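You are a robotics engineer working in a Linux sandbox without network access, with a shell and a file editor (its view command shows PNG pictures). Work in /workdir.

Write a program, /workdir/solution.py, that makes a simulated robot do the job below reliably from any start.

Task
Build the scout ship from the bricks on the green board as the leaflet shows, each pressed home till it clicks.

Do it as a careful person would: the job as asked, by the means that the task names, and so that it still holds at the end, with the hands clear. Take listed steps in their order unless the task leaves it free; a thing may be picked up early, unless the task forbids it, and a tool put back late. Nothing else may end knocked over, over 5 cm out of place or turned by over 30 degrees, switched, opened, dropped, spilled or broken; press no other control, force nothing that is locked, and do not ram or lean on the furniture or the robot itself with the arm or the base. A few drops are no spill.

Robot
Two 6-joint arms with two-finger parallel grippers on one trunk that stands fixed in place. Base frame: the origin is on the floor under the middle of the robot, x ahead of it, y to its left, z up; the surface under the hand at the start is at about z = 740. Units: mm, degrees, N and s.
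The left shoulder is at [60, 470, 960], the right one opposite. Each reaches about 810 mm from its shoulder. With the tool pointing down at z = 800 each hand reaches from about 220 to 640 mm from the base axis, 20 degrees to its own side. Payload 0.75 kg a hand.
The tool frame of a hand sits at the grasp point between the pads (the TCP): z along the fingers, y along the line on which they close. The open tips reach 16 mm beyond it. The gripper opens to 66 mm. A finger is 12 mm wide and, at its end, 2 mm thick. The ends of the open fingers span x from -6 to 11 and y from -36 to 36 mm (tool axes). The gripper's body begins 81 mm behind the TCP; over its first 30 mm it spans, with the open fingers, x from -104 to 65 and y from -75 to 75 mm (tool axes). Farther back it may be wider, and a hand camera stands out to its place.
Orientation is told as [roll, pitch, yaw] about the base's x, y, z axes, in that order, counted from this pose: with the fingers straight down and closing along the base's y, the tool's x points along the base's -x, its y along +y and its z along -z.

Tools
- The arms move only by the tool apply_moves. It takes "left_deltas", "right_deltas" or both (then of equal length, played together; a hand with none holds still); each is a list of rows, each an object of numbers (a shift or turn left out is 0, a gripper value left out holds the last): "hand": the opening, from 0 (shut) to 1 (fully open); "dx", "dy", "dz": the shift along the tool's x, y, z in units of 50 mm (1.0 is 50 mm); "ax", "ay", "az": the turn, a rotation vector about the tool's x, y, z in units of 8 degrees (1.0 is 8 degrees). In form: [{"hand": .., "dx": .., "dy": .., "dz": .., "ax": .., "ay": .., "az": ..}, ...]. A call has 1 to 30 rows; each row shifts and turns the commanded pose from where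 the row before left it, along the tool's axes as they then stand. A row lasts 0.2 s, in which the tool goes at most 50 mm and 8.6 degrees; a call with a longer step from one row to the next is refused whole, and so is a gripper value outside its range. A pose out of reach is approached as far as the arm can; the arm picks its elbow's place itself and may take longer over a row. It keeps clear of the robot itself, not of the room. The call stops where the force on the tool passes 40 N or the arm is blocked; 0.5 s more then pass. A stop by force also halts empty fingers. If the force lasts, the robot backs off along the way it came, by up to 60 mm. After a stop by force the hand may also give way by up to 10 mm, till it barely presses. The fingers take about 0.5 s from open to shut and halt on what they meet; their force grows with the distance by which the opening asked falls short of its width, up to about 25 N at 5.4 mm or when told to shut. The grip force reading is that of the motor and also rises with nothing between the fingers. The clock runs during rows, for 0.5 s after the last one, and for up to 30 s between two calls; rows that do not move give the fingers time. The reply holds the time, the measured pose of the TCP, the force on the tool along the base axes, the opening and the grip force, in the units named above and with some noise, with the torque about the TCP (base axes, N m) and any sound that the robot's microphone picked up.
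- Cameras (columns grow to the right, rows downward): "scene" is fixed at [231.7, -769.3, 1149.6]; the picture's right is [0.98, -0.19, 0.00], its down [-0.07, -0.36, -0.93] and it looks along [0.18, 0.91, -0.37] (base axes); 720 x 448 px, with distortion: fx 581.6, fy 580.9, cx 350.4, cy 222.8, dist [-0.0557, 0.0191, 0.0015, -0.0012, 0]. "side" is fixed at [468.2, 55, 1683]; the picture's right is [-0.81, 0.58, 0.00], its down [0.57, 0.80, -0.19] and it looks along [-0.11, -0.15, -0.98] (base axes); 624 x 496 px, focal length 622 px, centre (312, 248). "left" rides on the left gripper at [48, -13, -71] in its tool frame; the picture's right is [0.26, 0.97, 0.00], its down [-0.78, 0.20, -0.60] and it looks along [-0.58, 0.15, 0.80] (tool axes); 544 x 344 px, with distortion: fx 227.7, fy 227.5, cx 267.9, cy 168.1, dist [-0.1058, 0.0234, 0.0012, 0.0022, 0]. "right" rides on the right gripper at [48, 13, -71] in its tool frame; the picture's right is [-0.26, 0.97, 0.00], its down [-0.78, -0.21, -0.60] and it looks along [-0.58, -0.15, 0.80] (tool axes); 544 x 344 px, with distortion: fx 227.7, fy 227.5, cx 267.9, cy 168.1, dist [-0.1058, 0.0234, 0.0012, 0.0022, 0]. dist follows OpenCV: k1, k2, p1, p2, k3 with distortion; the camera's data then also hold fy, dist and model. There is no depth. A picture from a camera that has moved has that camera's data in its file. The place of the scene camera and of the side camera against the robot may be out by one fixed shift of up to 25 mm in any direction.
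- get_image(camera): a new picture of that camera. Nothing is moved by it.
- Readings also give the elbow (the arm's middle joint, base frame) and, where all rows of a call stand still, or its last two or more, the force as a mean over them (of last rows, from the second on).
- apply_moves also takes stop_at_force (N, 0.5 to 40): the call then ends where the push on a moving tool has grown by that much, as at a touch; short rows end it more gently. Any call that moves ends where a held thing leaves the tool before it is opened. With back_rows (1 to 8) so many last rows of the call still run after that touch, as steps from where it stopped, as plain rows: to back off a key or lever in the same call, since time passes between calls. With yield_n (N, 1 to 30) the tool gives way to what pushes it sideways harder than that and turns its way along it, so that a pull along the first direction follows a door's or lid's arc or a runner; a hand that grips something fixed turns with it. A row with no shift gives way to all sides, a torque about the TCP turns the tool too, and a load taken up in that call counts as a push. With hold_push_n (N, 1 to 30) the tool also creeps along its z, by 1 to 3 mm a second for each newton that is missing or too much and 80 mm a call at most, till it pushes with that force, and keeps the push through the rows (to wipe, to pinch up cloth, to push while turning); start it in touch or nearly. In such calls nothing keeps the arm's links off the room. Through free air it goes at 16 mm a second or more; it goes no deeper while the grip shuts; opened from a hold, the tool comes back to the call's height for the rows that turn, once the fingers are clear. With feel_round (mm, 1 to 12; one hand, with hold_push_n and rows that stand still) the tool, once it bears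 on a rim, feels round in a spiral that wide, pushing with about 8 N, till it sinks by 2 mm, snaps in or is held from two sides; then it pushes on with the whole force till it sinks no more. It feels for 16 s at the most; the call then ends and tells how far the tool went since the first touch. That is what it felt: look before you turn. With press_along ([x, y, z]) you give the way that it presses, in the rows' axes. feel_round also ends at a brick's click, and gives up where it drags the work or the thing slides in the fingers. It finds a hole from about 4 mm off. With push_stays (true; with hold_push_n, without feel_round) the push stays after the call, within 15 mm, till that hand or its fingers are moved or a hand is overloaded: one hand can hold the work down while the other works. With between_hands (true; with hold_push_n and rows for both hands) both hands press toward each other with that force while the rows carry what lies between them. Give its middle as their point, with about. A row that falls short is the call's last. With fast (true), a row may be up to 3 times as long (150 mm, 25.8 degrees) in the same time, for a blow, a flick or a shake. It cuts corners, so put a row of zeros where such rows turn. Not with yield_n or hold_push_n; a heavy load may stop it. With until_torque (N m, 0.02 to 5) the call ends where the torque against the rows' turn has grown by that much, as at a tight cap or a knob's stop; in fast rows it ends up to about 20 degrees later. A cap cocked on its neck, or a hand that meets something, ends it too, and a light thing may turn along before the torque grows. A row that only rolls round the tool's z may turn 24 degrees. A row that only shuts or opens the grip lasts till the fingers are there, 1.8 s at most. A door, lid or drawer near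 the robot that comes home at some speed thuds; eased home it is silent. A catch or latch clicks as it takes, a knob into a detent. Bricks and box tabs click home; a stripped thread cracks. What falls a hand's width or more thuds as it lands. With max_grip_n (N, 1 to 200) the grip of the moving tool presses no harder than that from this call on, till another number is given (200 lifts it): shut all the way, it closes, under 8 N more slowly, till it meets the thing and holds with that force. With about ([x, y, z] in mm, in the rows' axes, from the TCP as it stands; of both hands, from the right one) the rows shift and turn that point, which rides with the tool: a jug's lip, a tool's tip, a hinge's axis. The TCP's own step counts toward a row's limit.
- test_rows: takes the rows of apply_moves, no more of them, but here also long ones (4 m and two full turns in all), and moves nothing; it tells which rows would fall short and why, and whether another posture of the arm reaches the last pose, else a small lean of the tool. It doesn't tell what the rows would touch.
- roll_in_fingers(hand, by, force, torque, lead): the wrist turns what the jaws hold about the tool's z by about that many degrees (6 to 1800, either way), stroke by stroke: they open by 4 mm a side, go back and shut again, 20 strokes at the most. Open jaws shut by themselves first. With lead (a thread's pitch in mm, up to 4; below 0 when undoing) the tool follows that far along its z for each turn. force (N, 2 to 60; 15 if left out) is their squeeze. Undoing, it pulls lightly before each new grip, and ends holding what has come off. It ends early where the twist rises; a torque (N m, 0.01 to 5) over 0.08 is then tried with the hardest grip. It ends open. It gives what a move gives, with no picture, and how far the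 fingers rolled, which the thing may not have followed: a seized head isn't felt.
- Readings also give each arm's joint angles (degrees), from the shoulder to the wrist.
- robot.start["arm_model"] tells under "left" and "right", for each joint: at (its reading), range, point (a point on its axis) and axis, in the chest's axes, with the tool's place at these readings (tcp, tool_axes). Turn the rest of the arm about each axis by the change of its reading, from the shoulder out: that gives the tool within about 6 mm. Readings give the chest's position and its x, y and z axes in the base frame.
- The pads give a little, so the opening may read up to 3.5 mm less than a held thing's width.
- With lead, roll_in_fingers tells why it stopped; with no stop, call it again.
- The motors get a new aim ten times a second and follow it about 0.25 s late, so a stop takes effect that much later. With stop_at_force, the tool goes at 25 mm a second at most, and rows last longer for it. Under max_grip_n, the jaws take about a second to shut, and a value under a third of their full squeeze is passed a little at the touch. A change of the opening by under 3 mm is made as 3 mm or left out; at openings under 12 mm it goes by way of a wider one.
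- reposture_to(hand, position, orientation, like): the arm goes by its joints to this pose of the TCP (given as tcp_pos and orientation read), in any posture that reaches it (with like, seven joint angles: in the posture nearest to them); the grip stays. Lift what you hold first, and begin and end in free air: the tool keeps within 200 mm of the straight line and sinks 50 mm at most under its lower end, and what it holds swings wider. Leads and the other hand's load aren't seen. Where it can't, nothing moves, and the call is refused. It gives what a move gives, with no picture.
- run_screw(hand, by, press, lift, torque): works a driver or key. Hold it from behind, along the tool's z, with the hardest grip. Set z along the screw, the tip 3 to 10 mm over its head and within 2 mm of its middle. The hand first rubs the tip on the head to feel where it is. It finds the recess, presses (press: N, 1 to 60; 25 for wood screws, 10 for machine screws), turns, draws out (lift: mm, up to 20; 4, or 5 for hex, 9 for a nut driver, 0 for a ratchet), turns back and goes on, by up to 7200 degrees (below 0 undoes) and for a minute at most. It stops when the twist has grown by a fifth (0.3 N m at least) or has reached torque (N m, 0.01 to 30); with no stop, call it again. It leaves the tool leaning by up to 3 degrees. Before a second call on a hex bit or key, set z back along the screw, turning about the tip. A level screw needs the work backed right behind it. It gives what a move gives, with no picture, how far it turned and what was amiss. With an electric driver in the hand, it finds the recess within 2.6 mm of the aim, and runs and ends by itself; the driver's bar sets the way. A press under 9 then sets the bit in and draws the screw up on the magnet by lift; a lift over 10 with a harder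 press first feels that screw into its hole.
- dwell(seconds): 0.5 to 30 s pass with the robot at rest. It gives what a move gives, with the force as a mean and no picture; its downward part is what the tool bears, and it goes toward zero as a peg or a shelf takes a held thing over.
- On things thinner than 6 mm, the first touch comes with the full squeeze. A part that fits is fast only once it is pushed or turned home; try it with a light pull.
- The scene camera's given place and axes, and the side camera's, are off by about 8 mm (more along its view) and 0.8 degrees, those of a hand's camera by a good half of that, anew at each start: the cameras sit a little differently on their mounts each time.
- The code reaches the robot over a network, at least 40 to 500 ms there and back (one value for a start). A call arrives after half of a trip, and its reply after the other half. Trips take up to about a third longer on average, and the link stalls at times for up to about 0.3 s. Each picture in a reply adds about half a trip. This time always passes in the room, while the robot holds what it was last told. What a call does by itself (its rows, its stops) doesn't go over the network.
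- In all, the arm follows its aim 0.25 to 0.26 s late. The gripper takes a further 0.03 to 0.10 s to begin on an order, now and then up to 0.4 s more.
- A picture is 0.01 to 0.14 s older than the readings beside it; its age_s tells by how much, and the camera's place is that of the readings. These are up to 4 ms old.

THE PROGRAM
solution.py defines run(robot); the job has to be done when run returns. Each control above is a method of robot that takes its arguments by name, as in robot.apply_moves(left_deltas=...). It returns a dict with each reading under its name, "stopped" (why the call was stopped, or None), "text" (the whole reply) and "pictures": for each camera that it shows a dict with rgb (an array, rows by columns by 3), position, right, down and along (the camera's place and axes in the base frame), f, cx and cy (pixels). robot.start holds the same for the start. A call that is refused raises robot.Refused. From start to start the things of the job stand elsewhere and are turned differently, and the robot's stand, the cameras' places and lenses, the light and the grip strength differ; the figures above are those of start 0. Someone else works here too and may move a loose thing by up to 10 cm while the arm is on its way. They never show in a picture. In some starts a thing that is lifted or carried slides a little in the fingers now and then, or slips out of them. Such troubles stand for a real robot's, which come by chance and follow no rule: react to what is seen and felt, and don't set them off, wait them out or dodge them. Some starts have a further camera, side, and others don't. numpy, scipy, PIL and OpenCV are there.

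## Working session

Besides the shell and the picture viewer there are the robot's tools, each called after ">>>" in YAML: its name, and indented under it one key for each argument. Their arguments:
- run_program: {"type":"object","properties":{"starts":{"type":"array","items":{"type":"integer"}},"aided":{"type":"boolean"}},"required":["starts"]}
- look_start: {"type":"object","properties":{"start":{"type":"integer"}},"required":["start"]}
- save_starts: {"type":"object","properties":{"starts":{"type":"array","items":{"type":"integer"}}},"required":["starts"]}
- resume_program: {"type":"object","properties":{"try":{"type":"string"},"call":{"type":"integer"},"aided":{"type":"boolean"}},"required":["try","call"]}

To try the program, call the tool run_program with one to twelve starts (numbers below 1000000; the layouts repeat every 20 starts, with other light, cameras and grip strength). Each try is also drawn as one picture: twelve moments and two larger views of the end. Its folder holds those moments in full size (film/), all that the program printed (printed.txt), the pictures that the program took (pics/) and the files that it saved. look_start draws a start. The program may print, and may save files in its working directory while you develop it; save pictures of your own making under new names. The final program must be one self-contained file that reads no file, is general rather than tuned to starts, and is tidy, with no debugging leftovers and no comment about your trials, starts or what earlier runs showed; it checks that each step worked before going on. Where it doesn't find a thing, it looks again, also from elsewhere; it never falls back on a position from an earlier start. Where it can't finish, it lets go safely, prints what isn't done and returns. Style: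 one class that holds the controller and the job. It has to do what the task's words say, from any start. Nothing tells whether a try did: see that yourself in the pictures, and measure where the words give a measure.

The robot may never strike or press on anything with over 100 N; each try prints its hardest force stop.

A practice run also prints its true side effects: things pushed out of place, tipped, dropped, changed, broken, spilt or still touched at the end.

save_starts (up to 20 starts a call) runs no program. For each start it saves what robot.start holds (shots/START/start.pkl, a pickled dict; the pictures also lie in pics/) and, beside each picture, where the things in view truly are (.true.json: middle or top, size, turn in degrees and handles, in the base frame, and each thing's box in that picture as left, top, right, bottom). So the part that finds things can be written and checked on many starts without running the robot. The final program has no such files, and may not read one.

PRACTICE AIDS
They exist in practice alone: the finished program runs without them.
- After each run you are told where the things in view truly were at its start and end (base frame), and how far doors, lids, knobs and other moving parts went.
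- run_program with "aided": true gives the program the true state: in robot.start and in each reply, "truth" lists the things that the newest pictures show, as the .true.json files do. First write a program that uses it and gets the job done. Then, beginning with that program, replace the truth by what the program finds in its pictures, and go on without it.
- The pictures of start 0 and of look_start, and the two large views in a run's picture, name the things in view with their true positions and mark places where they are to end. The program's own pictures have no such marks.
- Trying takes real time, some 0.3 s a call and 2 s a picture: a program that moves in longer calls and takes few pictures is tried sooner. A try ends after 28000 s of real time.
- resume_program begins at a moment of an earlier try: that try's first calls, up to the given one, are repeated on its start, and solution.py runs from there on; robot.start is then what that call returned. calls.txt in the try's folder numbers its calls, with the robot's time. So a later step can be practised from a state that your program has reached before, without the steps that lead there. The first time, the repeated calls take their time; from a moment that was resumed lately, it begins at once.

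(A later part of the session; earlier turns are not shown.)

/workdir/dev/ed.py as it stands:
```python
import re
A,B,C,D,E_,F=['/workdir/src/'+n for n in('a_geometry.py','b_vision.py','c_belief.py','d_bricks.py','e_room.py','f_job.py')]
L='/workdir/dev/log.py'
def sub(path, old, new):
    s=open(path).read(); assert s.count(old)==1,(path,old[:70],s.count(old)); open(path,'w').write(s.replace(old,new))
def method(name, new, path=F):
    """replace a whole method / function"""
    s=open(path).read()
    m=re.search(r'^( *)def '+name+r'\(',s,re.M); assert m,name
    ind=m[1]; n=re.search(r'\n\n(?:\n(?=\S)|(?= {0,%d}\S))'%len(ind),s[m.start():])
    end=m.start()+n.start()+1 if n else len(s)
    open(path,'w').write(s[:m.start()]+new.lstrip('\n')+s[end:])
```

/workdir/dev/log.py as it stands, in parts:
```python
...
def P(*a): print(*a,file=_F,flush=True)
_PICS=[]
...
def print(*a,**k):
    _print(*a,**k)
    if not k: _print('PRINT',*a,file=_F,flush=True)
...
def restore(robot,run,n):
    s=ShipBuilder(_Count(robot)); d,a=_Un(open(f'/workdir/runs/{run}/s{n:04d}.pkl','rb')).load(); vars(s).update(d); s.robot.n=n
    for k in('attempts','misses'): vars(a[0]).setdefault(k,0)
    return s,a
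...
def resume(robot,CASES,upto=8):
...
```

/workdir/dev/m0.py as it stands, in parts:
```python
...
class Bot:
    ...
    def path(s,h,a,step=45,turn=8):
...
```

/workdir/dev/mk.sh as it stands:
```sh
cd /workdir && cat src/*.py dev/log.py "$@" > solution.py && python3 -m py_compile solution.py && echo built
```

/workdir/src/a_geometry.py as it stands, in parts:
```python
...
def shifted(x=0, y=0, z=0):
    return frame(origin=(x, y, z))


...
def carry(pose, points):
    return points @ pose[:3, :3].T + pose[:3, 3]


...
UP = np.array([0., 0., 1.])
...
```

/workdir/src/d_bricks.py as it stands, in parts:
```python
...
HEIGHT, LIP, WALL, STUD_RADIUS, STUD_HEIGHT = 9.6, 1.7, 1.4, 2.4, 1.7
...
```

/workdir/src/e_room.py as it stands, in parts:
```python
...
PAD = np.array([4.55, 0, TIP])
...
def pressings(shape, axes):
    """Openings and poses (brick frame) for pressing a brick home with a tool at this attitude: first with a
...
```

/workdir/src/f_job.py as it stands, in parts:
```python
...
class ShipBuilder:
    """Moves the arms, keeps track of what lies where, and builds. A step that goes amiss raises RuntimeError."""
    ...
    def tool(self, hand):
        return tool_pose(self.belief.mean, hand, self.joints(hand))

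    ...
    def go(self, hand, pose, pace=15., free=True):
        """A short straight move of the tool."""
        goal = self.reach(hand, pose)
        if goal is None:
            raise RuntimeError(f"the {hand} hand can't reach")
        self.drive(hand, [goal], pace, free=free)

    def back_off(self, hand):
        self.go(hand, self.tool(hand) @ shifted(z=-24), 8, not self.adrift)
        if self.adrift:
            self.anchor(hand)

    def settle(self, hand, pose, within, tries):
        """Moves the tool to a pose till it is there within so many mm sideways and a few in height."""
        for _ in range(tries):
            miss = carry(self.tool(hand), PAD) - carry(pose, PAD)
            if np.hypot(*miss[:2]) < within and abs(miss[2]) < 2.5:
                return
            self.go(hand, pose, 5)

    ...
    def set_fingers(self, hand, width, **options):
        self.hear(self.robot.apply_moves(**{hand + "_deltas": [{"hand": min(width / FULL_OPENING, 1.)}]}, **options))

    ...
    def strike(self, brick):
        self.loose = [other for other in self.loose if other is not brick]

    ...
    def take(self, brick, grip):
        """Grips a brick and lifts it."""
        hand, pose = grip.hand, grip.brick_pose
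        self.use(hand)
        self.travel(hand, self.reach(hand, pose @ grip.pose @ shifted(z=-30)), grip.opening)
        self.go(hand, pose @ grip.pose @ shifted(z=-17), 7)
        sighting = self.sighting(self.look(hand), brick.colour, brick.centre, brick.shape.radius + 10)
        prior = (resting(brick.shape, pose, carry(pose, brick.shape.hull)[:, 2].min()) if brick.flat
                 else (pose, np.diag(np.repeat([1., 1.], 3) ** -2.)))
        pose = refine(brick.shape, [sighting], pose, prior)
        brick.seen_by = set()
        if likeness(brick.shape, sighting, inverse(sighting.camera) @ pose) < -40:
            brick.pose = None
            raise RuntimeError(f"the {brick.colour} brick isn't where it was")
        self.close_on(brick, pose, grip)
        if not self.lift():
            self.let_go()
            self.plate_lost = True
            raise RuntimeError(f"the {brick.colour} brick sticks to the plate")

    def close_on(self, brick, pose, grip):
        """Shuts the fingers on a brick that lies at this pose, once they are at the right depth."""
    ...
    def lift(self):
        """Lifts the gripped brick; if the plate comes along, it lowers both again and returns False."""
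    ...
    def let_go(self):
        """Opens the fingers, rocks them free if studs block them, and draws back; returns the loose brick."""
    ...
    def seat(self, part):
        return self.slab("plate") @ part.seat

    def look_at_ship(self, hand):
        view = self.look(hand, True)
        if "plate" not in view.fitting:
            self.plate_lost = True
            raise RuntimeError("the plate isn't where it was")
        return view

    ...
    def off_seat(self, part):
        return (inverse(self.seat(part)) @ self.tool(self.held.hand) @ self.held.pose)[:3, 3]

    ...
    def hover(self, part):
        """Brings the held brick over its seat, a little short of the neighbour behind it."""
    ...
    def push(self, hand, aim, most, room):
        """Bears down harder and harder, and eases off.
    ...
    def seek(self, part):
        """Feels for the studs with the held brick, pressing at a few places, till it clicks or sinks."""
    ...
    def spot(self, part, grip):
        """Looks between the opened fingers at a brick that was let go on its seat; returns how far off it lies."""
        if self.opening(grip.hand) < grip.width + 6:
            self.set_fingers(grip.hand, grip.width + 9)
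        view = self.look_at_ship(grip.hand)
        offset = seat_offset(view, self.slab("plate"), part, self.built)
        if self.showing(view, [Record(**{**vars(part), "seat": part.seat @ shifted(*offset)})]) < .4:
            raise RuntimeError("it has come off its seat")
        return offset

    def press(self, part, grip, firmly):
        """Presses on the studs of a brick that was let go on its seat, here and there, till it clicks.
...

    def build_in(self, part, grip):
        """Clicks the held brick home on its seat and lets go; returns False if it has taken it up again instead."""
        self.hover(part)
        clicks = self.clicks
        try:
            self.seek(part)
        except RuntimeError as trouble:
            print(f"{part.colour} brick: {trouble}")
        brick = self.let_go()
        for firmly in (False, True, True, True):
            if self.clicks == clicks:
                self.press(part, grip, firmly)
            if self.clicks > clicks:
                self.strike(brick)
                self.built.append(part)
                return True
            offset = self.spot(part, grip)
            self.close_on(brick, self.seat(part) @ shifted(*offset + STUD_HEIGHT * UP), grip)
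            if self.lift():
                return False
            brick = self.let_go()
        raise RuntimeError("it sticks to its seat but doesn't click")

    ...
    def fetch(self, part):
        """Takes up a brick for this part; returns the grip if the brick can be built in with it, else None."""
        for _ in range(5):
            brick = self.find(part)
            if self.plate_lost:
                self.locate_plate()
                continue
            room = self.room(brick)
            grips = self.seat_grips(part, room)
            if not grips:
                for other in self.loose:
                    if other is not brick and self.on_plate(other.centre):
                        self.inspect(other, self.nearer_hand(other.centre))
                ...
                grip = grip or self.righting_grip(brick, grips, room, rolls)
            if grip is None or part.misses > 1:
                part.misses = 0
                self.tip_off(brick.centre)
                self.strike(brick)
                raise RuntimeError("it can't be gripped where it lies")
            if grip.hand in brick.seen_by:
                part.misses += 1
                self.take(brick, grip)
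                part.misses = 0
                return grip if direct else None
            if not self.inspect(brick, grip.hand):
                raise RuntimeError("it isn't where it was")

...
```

```bash
cd /workdir; cat > /tmp/e5.py <<'E'
import sys; sys.path.insert(0,'/workdir/dev')
from ed import *
sub(F,'''shifted(*offset)})]) < .4:''','''shifted(*offset)})]) < .2:''')
sub(F,'''        """Grips a brick and lifts it."""''','''        """Grips a brick and lifts it; returns False if it sticks to the plate."""''')
sub(F,'''        self.close_on(brick, pose, grip)
        if not self.lift():
            self.let_go()
            self.plate_lost = True
            raise RuntimeError(f"the {brick.colour} brick sticks to the plate")
''','''        self.close_on(brick, pose, grip)
        return self.lift()
''')
method('build_in','''
    def fasten(self, part, grip, clicks, firmly):
        """Lets go of the brick on its seat and presses it till there is a click more than so many.

        If it stays loose, it is taken up again instead, and False is returned.
        """
        for again in range(4):
            brick = self.let_go()
            if self.clicks == clicks:
                self.press(part, grip, firmly or again > 0)
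            if self.clicks > clicks:
                self.strike(brick)
                self.built.append(part)
                return True
            offset = self.spot(part, grip)
            self.close_on(brick, self.seat(part) @ shifted(*offset + STUD_HEIGHT * UP), grip)
            if self.lift():
                return False
        self.let_go()
        raise RuntimeError("it sticks to the plate but doesn't click")

    def build_in(self, part, grip):
        """Clicks the held brick home on its seat and lets go; returns False if it has taken it up again instead."""
        self.hover(part)
        clicks = self.clicks
        try:
            self.seek(part)
        except RuntimeError as trouble:
            print(f"{part.colour} brick: {trouble}")
        return self.fasten(part, grip, clicks, False)
''')
sub(F,'''        """Takes up a brick for this part; returns the grip if the brick can be built in with it, else None."""''',
'''        """Takes up a brick for this part; returns the grip if the brick can be built in with it, else None.

        A brick that already sticks to its seat is pressed home instead.
        """''')
sub(F,'''                self.take(brick, grip)
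                part.misses = 0
                return grip if direct else None
''','''                if not self.take(brick, grip):
                    if not direct or np.linalg.norm(self.off_seat(part)[:2]) > 4:
                        self.let_go()
                        raise RuntimeError("it sticks to the plate")
                    direct = not self.fasten(part, grip, self.clicks, True)
                part.misses = 0
                return grip if direct else None
''')
E
python3 /tmp/e5.py && sh dev/mk.sh; grep -n "def fetch" -A42 src/f_job.py; grep -n "SNAP" runs/048_start128/o.txt | head -4;  grep -n "SNAP" runs/048_start122/o.txt | head -12; ls dev
```

```text
built
966:    def fetch(self, part):
967-        """Takes up a brick for this part; returns the grip if the brick can be built in with it, else None.
968-
969-        A brick that already sticks to its seat is pressed home instead.
970-        """
971-        for _ in range(5):
972-            brick = self.find(part)
973-            if self.plate_lost:
974-                self.locate_plate()
975-                continue
976-            room = self.room(brick)
977-            grips = self.seat_grips(part, room)
978-            if not grips:
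979-                for other in self.loose:
980-                    if other is not brick and self.on_plate(other.centre):
981-                        self.inspect(other, self.nearer_hand(other.centre))
982-                raise RuntimeError(f"no hand reaches the {part.colour} brick's seat")
983-            grip = None
984-            if brick.flat and tilt_of(brick.pose) < 10:
985-                grip = self.building_grip(part.shape, brick.pose, grips, room, brick.seen_by)
986-            direct = grip is not None
987-            for rolls in ((0,), (8, -8, 16, -16)):
988-                grip = grip or self.righting_grip(brick, grips, room, rolls)
989-            if grip is None or part.misses > 1:
990-                part.misses = 0
991-                self.tip_off(brick.centre)
992-                self.strike(brick)
993-                raise RuntimeError("it can't be gripped where it lies")
994-            if grip.hand in brick.seen_by:
995-                part.misses += 1
996-                if not self.take(brick, grip):
997-                    if not direct or np.linalg.norm(self.off_seat(part)[:2]) > 4:
998-                        self.let_go()
999-                        raise RuntimeError("it sticks to the plate")
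1000-                    direct = not self.fasten(part, grip, self.clicks, True)
1001-                part.misses = 0
1002-                return grip if direct else None
1003-            if not self.inspect(brick, grip.hand):
1004-                raise RuntimeError("it isn't where it was")
1005-
1006-    def add(self, part):
1007-        """Builds one brick in, starting over wherever something goes amiss."""
1008-        self.missing = None
19:  SNAP add 34
34:  SNAP build_in 49
104:  SNAP set_down 121
127:  SNAP set_down 147
19:  SNAP add 34
36:  SNAP set_down 55
54:  SNAP build_in 80
108:  SNAP add 117
122:  SNAP set_down 134
140:  SNAP set_down 157
158:  SNAP build_in 181
191:  SNAP add 201
205:  SNAP set_down 217
225:  SNAP build_in 243
411:  SNAP build_in 434
a1.py
a2.py
base.py
bb.py
bf.py
bf2.py
blob.py
cal1.py
cal4.pkl
cal6.pkl
cal9.pkl
cases.pkl
cases.py
col.py
col2.py
crops.py
cs.py
e1.py
e2.py
e3.py
e4.py
e5.py
e6.py
e7.py
ed.py
fing.py
g1.py
gl.py
grid.py
h1.py
h2.py
k1.py
k2.py
ld.py
lg.sh
lo.py
log.py
m0.py
maps.py
mk.sh
mont.py
near.py
ov.py
p1.py
plat.py
pm.py
pr.py
pushes.py
px.py
raw.py
s2.py
sc.py
sf.py
sh.py
show.py
snap.py
so.py
sov.py
summ.py
sv.py
t1.py
t2.py
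t3.py
t4.py
t5.py
t6.py
t7.py
tl.py
v0.py
wk.py
wks.py
ws.py
x1.py
x2.py
x3.py
x4.py
x5.py
x6.py
x7.py
x8.py
x9.py
xrun.py
```

```bash
cd /workdir; cat > dev/x10.py <<'E'
def run(robot): resume(robot,{86:('048_start128',49),378:('048_start122',243),714:('048_start122',434)},2 if robot.start['t']<100 else 4)
E
sh dev/mk.sh dev/x10.py
```

```text
built
```

>>> resume_program:
  try: "048_start128"
  call: 49

```text
start 128: the program ran to its end; ended at 215 s after 99 calls; force stops 0; side effects: none; picture: runs/049_start128/film.png
truly, at the start (base frame, mm): grey base plate middle [331.0, -110.0, 750.0], turned -89.0 degrees; white two-by-four brick middle [393.0, -227.0, 754.0], turned -95.0 degrees; yellow two-by-two brick middle [406.0, 95.0, 750.0], turned 138.0 degrees; orange two-by-two sloped brick middle [441.0, -50.0, 754.0], turned 55.0 degrees; blue two-by-two sloped brick middle [302.0, 160.0, 746.0], turned 72.0 degrees; blue two-by-two sloped brick middle [383.0, -46.0, 754.0], turned -32.0 degrees; white two-by-three brick middle [411.0, -6.0, 754.0], turned -84.0 degrees; black two-by-two sloped brick middle [258.0, -59.0, 748.0], turned 97.0 degrees; red two-by-two sloped brick middle [413.0, -188.0, 754.0], turned 179.0 degrees; building board middle [380.0, -110.0, 744.0], turned -90.0 degrees; purple two-by-two brick middle [306.0, 40.0, 754.0], turned -86.0 degrees; scout ship leaflet middle [638.0, -115.0, 873.0], turned -87.0 degrees
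truly, at the end (base frame, mm): grey base plate middle [331.0, -110.0, 750.0], turned -89.0 degrees; white two-by-four brick middle [330.0, -94.0, 757.0], turned -89.0 degrees; yellow two-by-two brick middle [331.0, -118.0, 757.0], turned 1.0 degrees; orange two-by-two sloped brick middle [441.0, -50.0, 754.0], turned 55.0 degrees; blue two-by-two sloped brick middle [302.0, 160.0, 746.0], turned 72.0 degrees; blue two-by-two sloped brick middle [383.0, -46.0, 754.0], turned -32.0 degrees; white two-by-three brick middle [411.0, -6.0, 754.0], turned -84.0 degrees; black two-by-two sloped brick middle [258.0, -59.0, 748.0], turned 97.0 degrees; red two-by-two sloped brick middle [413.0, -188.0, 754.0], turned 179.0 degrees; building board middle [380.0, -110.0, 744.0], turned -90.0 degrees; purple two-by-two brick middle [306.0, 41.0, 754.0], turned -86.0 degrees; scout ship leaflet middle [638.0, -115.0, 873.0], turned -87.0 degrees
done 2
```

>>> resume_program:
  try: "048_start122"
  call: 243

```text
start 122: the program ran to its end; ended at 540 s after 120 calls; force stops 0; side effects: none; picture: runs/050_start122/film.png
truly, at the start (base frame, mm): grey base plate middle [425.0, 24.0, 750.0], turned 160.0 degrees; white two-by-four brick middle [509.0, -129.0, 754.0], turned -116.0 degrees; yellow two-by-two brick middle [347.0, 171.0, 746.0], turned -168.0 degrees; orange two-by-two sloped brick middle [417.0, -52.0, 754.0], turned 127.0 degrees; blue two-by-two sloped brick middle [438.0, 262.0, 746.0], turned -82.0 degrees; blue two-by-two sloped brick middle [530.0, 55.0, 754.0], turned 64.0 degrees; white two-by-three brick middle [405.0, -116.0, 754.0], turned -88.0 degrees; black two-by-two sloped brick middle [468.0, 104.0,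 754.0], turned 90.0 degrees; red two-by-two sloped brick middle [535.0, -31.0, 754.0], turned 133.0 degrees; building board middle [480.0, -10.0, 744.0], turned -90.0 degrees; purple two-by-two brick middle [406.0, 140.0, 754.0], turned -86.0 degrees; scout ship leaflet middle [759.0, 8.0, 873.0], turned -85.0 degrees
truly, at the end (base frame, mm): grey base plate middle [415.0, 18.0, 750.0], turned 156.0 degrees; white two-by-four brick middle [400.0, 24.0, 757.0], turned 156.0 degrees; yellow two-by-two brick middle [422.0, 15.0, 757.0], turned -114.0 degrees; orange two-by-two sloped brick middle [436.0, 8.0, 757.0], turned -24.0 degrees; blue two-by-two sloped brick middle [438.0, 262.0, 746.0], turned -82.0 degrees; blue two-by-two sloped brick middle [406.0, 39.0, 757.0], turned 66.0 degrees; white two-by-three brick middle [405.0, -116.0, 754.0], turned -88.0 degrees; black two-by-two sloped brick middle [468.0, 104.0, 754.0], turned 90.0 degrees; red two-by-two sloped brick middle [535.0, -31.0, 754.0], turned 133.0 degrees; purple two-by-two brick middle [406.0, 140.0, 754.0], turned -86.0 degrees; building board middle [480.0, -10.0, 744.0], turned -90.0 degrees; scout ship leaflet middle [759.0, 8.0, 873.0], turned -85.0 degrees
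done 4
```

>>> resume_program:
  try: "048_start122"
  call: 434

```text
start 122: the program ran to its end; ended at 839 s after 90 calls; force stops 2, the hardest at 41 N; side effects: none; picture: runs/051_start122/film.png
truly, at the start (base frame, mm): grey base plate middle [425.0, 24.0, 750.0], turned 160.0 degrees; white two-by-four brick middle [509.0, -129.0, 754.0], turned -116.0 degrees; yellow two-by-two brick middle [347.0, 171.0, 746.0], turned -168.0 degrees; orange two-by-two sloped brick middle [417.0, -52.0, 754.0], turned 127.0 degrees; blue two-by-two sloped brick middle [438.0, 262.0, 746.0], turned -82.0 degrees; blue two-by-two sloped brick middle [530.0, 55.0, 754.0], turned 64.0 degrees; white two-by-three brick middle [405.0, -116.0, 754.0], turned -88.0 degrees; black two-by-two sloped brick middle [468.0, 104.0, 754.0], turned 90.0 degrees; red two-by-two sloped brick middle [535.0, -31.0, 754.0], turned 133.0 degrees; building board middle [480.0, -10.0, 744.0], turned -90.0 degrees; purple two-by-two brick middle [406.0, 140.0, 754.0], turned -86.0 degrees; scout ship leaflet middle [759.0, 8.0, 873.0], turned -85.0 degrees
truly, at the end (base frame, mm): grey base plate middle [442.0, 24.0, 750.0], turned 163.0 degrees; white two-by-four brick middle [427.0, 29.0, 757.0], turned 163.0 degrees; yellow two-by-two brick middle [450.0, 22.0, 757.0], turned -107.0 degrees; orange two-by-two sloped brick middle [465.0, 17.0, 757.0], turned -17.0 degrees; blue two-by-two sloped brick middle [438.0, 262.0, 746.0], turned -82.0 degrees; blue two-by-two sloped brick middle [431.0, 44.0, 757.0], turned 73.0 degrees; white two-by-three brick middle [404.0, -115.0, 754.0], turned -88.0 degrees; black two-by-two sloped brick middle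 [467.0, 104.0, 754.0], turned 90.0 degrees; red two-by-two sloped brick middle [534.0, -31.0, 754.0], turned 133.0 degrees; building board middle [479.0, -10.0, 744.0], turned -90.0 degrees; purple two-by-two brick middle [406.0, 141.0, 754.0], turned -86.0 degrees; scout ship leaflet middle [759.0, 8.0, 873.0], turned -85.0 degrees
done 4
```

```bash
cd /workdir; grep -h "pushed\|spot\|lifted\|PRINT" runs/049_start128/o.txt runs/050_start122/o.txt runs/051_start122/o.txt | cut -c1-100; cat > dev/x10.py <<'E'
def run(robot):
    s,a=restore(robot,'048_start128',49); _PICS.extend([0]*300); s.part=part=a[0]; grip=a[1]
    any(s.build_in(*a) for _ in range(3))
    b0=ShipBuilder.bear
    def bear(s,h,aim,f):
        if s.now[h+'_contact_force'][2]>35: time.sleep(6)
        b=s.now[h+'_contact_force'][2]; r=b0(s,h,aim,f); P('BEAR',b,'->',s.now[h+'_contact_force'][2],r,s.now['stopped'] is not None,round(carry(s.tool(h),PAD)[2],1)); return r
    ShipBuilder.bear=bear
    opening,pose=next(pressings(part.shape,grip.pose[:3,:3])); hand=grip.hand
    for most in (37,38,38,39,39,38.5,37.5,38):
        s.look_at_ship(hand); s.set_fingers(hand,opening)
        s.go(hand, s.seat(part) @ shifted(z=7) @ pose, 5); s.settle(hand, s.seat(part) @ shifted(z=5) @ pose, 1., 3); s.go(hand, s.seat(part) @ pose, 2, False)
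        s.push(hand,s.aim[hand],most,3.5); s.back_off(hand); P('BACK',round(carry(s.tool(hand),PAD)[2],1),s.sag[hand])
E
sh dev/mk.sh dev/x10.py
```

```text
  pushed t=114 2.88 [ 0.21  0.19 -1.52  0.05  0.48  0.01] clicks 0
  spot [0. 0.]
  pushed t=129 1.3 [-2.2   0.61  0.13] clicks 1
  lifted True
  lifted True
  pushed t=212 1.7 [-0.61  0.5  -0.21  0.11 -0.14 -0.01] clicks 2
PRINT done 2
  pushed t=409 1.22 [ 0.55 -0.79  0.22  0.11 -0.12 -0.38] clicks 2
  pushed t=421 1.47 [ 1.69  0.1  -0.64  0.08 -0.27 -0.05] clicks 3
  lifted True
  lifted True
  pushed t=537 1.41 [-0.71 -0.17 -0.02 -0.5   0.06  0.02] clicks 4
PRINT done 4
  pushed t=734 1.81 [-0.6   0.11 -0.2  -0.38 -0.53 -0.03] clicks 3
  lifted True
  lifted True
  pushed t=836 0.98 [-0.61  0.07 -0.03 -0.04 -0.13  0.16] clicks 4
PRINT done 4
built
```

>>> resume_program:
  try: "048_start128"
  call: 49

```text
start 128: the program ran to its end; ended at 326 s after 155 calls; force stops 2, the hardest at 45 N; side effects: none; picture: runs/052_start128/film.png
truly, at the start (base frame, mm): grey base plate middle [331.0, -110.0, 750.0], turned -89.0 degrees; white two-by-four brick middle [393.0, -227.0, 754.0], turned -95.0 degrees; yellow two-by-two brick middle [406.0, 95.0, 750.0], turned 138.0 degrees; orange two-by-two sloped brick middle [441.0, -50.0, 754.0], turned 55.0 degrees; blue two-by-two sloped brick middle [302.0, 160.0, 746.0], turned 72.0 degrees; blue two-by-two sloped brick middle [383.0, -46.0, 754.0], turned -32.0 degrees; white two-by-three brick middle [411.0, -6.0, 754.0], turned -84.0 degrees; black two-by-two sloped brick middle [258.0, -59.0, 748.0], turned 97.0 degrees; red two-by-two sloped brick middle [413.0, -188.0, 754.0], turned 179.0 degrees; building board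 middle [380.0, -110.0, 744.0], turned -90.0 degrees; purple two-by-two brick middle [306.0, 40.0, 754.0], turned -86.0 degrees; scout ship leaflet middle [638.0, -115.0, 873.0], turned -87.0 degrees
truly, at the end (base frame, mm): grey base plate middle [332.0, -109.0, 750.0], turned -90.0 degrees; white two-by-four brick middle [332.0, -93.0, 757.0], turned -90.0 degrees; yellow two-by-two brick middle [407.0, 97.0, 750.0], turned 139.0 degrees; orange two-by-two sloped brick middle [441.0, -49.0, 754.0], turned 55.0 degrees; blue two-by-two sloped brick middle [302.0, 160.0, 746.0], turned 72.0 degrees; blue two-by-two sloped brick middle [383.0, -45.0, 754.0], turned -32.0 degrees; white two-by-three brick middle [411.0, -5.0, 754.0], turned -84.0 degrees; black two-by-two sloped brick middle [258.0, -59.0, 748.0], turned 97.0 degrees; red two-by-two sloped brick middle [413.0, -187.0, 754.0], turned 179.0 degrees; building board middle [380.0, -109.0, 744.0], turned -90.0 degrees; purple two-by-two brick middle [307.0, 41.0, 754.0], turned -86.0 degrees; scout ship leaflet middle [638.0, -115.0, 873.0], turned -87.0 degrees
```

```bash
cd /workdir; grep -h "^BEAR 3[3-9]\|^BEAR 4\|BACK\|False" runs/052_start128/o.txt | cut -c1-100
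```

```text
BEAR 5.7 -> 18.5 True False 762.3
BEAR 18.5 -> 19.2 True False 762.3
BEAR 19.2 -> 24.4 True False 762.3
BEAR 24.4 -> 27.7 True False 762.3
BEAR 27.7 -> 32.8 True False 762.4
BEAR 32.8 -> 39.2 True False 762.2
BEAR 39.2 -> 30.9 True False 762.4
BACK 786.5 [ 0.06  1.13  0.47 -0.08 -0.15 -0.09]
BEAR 4.9 -> 20.2 True False 762.4
BEAR 20.2 -> 21.3 True False 762.4
BEAR 21.3 -> 24.8 True False 762.3
BEAR 24.8 -> 31.3 True False 762.3
BEAR 31.3 -> 32.2 True False 762.3
BEAR 32.2 -> 36.8 True False 762.3
BEAR 36.8 -> 29.4 True False 762.5
BACK 787.7 [ 0.07  1.15  0.43 -0.08 -0.15 -0.11]
BEAR 4.7 -> 16.4 True False 762.7
BEAR 16.4 -> 22.4 True False 762.6
BEAR 22.4 -> 27.3 True False 762.6
BEAR 27.3 -> 31.7 True False 762.6
BEAR 31.7 -> 36.4 True False 762.6
BEAR 36.4 -> 32.6 True False 762.6
BEAR 32.6 -> 38.7 True False 762.6
BEAR 38.7 -> 26.9 True False 762.7
BACK 786.8 [ 0.03  1.16  0.4  -0.06 -0.11 -0.17]
BEAR 2.5 -> 15.9 True False 763.0
BEAR 15.9 -> 21.2 True False 762.9
BEAR 21.2 -> 27.9 True False 762.9
BEAR 27.9 -> 29.1 True False 762.9
BEAR 29.1 -> 32.5 True False 762.9
BEAR 32.5 -> 38.5 True False 762.8
BEAR 38.5 -> 31.1 True False 762.6
BACK 786.3 [ 0.03  1.17  0.46 -0.06 -0.2  -0.17]
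BEAR 4.9 -> 14.9 True False 763.0
BEAR 14.9 -> 20.9 True False 762.9
BEAR 20.9 -> 25.5 True False 762.9
BEAR 25.5 -> 31.0 True False 762.9
BEAR 31.0 -> 33.7 True False 762.8
BEAR 33.7 -> 36.7 True False 762.8
BEAR 36.7 -> 1.7 False True 763.0
BACK 795.9 [ 0.03  1.17  0.44 -0.01 -0.19 -0.21]
BEAR 1.1 -> 13.4 True False 762.8
BEAR 13.4 -> 19.9 True False 762.7
BEAR 19.9 -> 23.9 True False 762.7
BEAR 23.9 -> 27.3 True False 762.7
BEAR 27.3 -> 32.0 True False 762.7
BEAR 32.0 -> 37.5 True False 762.6
BEAR 37.5 -> 31.2 True False 762.7
BACK 788.0 [ 0.    1.1   0.5  -0.02 -0.14 -0.13]
BEAR 3.0 -> 17.2 True False 762.8
BEAR 17.2 -> 19.6 True False 762.7
BEAR 19.6 -> 21.2 True False 762.7
BEAR 21.2 -> 24.9 True False 762.7
BEAR 24.9 -> 29.3 True False 762.7
BEAR 29.3 -> 34.7 True False 762.7
BEAR 34.7 -> 35.8 True False 762.6
BEAR 35.8 -> 2.7 False True 762.6
BACK 796.1 [ 0.02  1.08  0.58 -0.04 -0.24 -0.1 ]
BEAR 5.3 -> 18.1 True False 762.6
BEAR 18.1 -> 18.8 True False 762.6
BEAR 18.8 -> 23.0 True False 762.6
BEAR 23.0 -> 27.7 True False 762.5
BEAR 27.7 -> 31.8 True False 762.5
BEAR 31.8 -> 35.4 True False 762.5
BEAR 35.4 -> 39.4 True False 762.5
BEAR 39.4 -> 31.0 True False 762.5
BACK 786.3 [ 0.02  1.18  0.44 -0.02 -0.06 -0.11]
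```

```bash
cd /workdir && sh dev/mk.sh && wc -l src/*.py solution.py && ls dev bak && cat dev/mk.sh
```

```text
built
   122 src/a_geometry.py
   204 src/b_vision.py
   184 src/c_belief.py
   417 src/d_bricks.py
   160 src/e_room.py
  1068 src/f_job.py
  2274 solution.py
  4429 total
bak:
solution_026.py
solution_034.py
solution_046.py
src_024
src_033
src_034
src_046
src_047

dev:
a1.py
a2.py
base.py
bb.py
bf.py
bf2.py
blob.py
cal1.py
cal4.pkl
cal6.pkl
cal9.pkl
cases.pkl
cases.py
col.py
col2.py
crops.py
cs.py
e1.py
e2.py
e3.py
e4.py
e5.py
e6.py
e7.py
ed.py
fing.py
g1.py
gl.py
grid.py
h1.py
h2.py
k1.py
k2.py
ld.py
lg.sh
lo.py
log.py
m0.py
maps.py
mk.sh
mont.py
near.py
ov.py
p1.py
plat.py
pm.py
pr.py
pushes.py
px.py
raw.py
s2.py
sc.py
sf.py
sh.py
show.py
snap.py
so.py
sov.py
summ.py
sv.py
t1.py
t2.py
t3.py
t4.py
t5.py
t6.py
t7.py
tl.py
v0.py
wk.py
wks.py
ws.py
x1.py
x10.py
x2.py
x3.py
x4.py
x5.py
x6.py
x7.py
x8.py
x9.py
xrun.py
cd /workdir && cat src/*.py dev/log.py "$@" > solution.py && python3 -m py_compile solution.py && echo built
```

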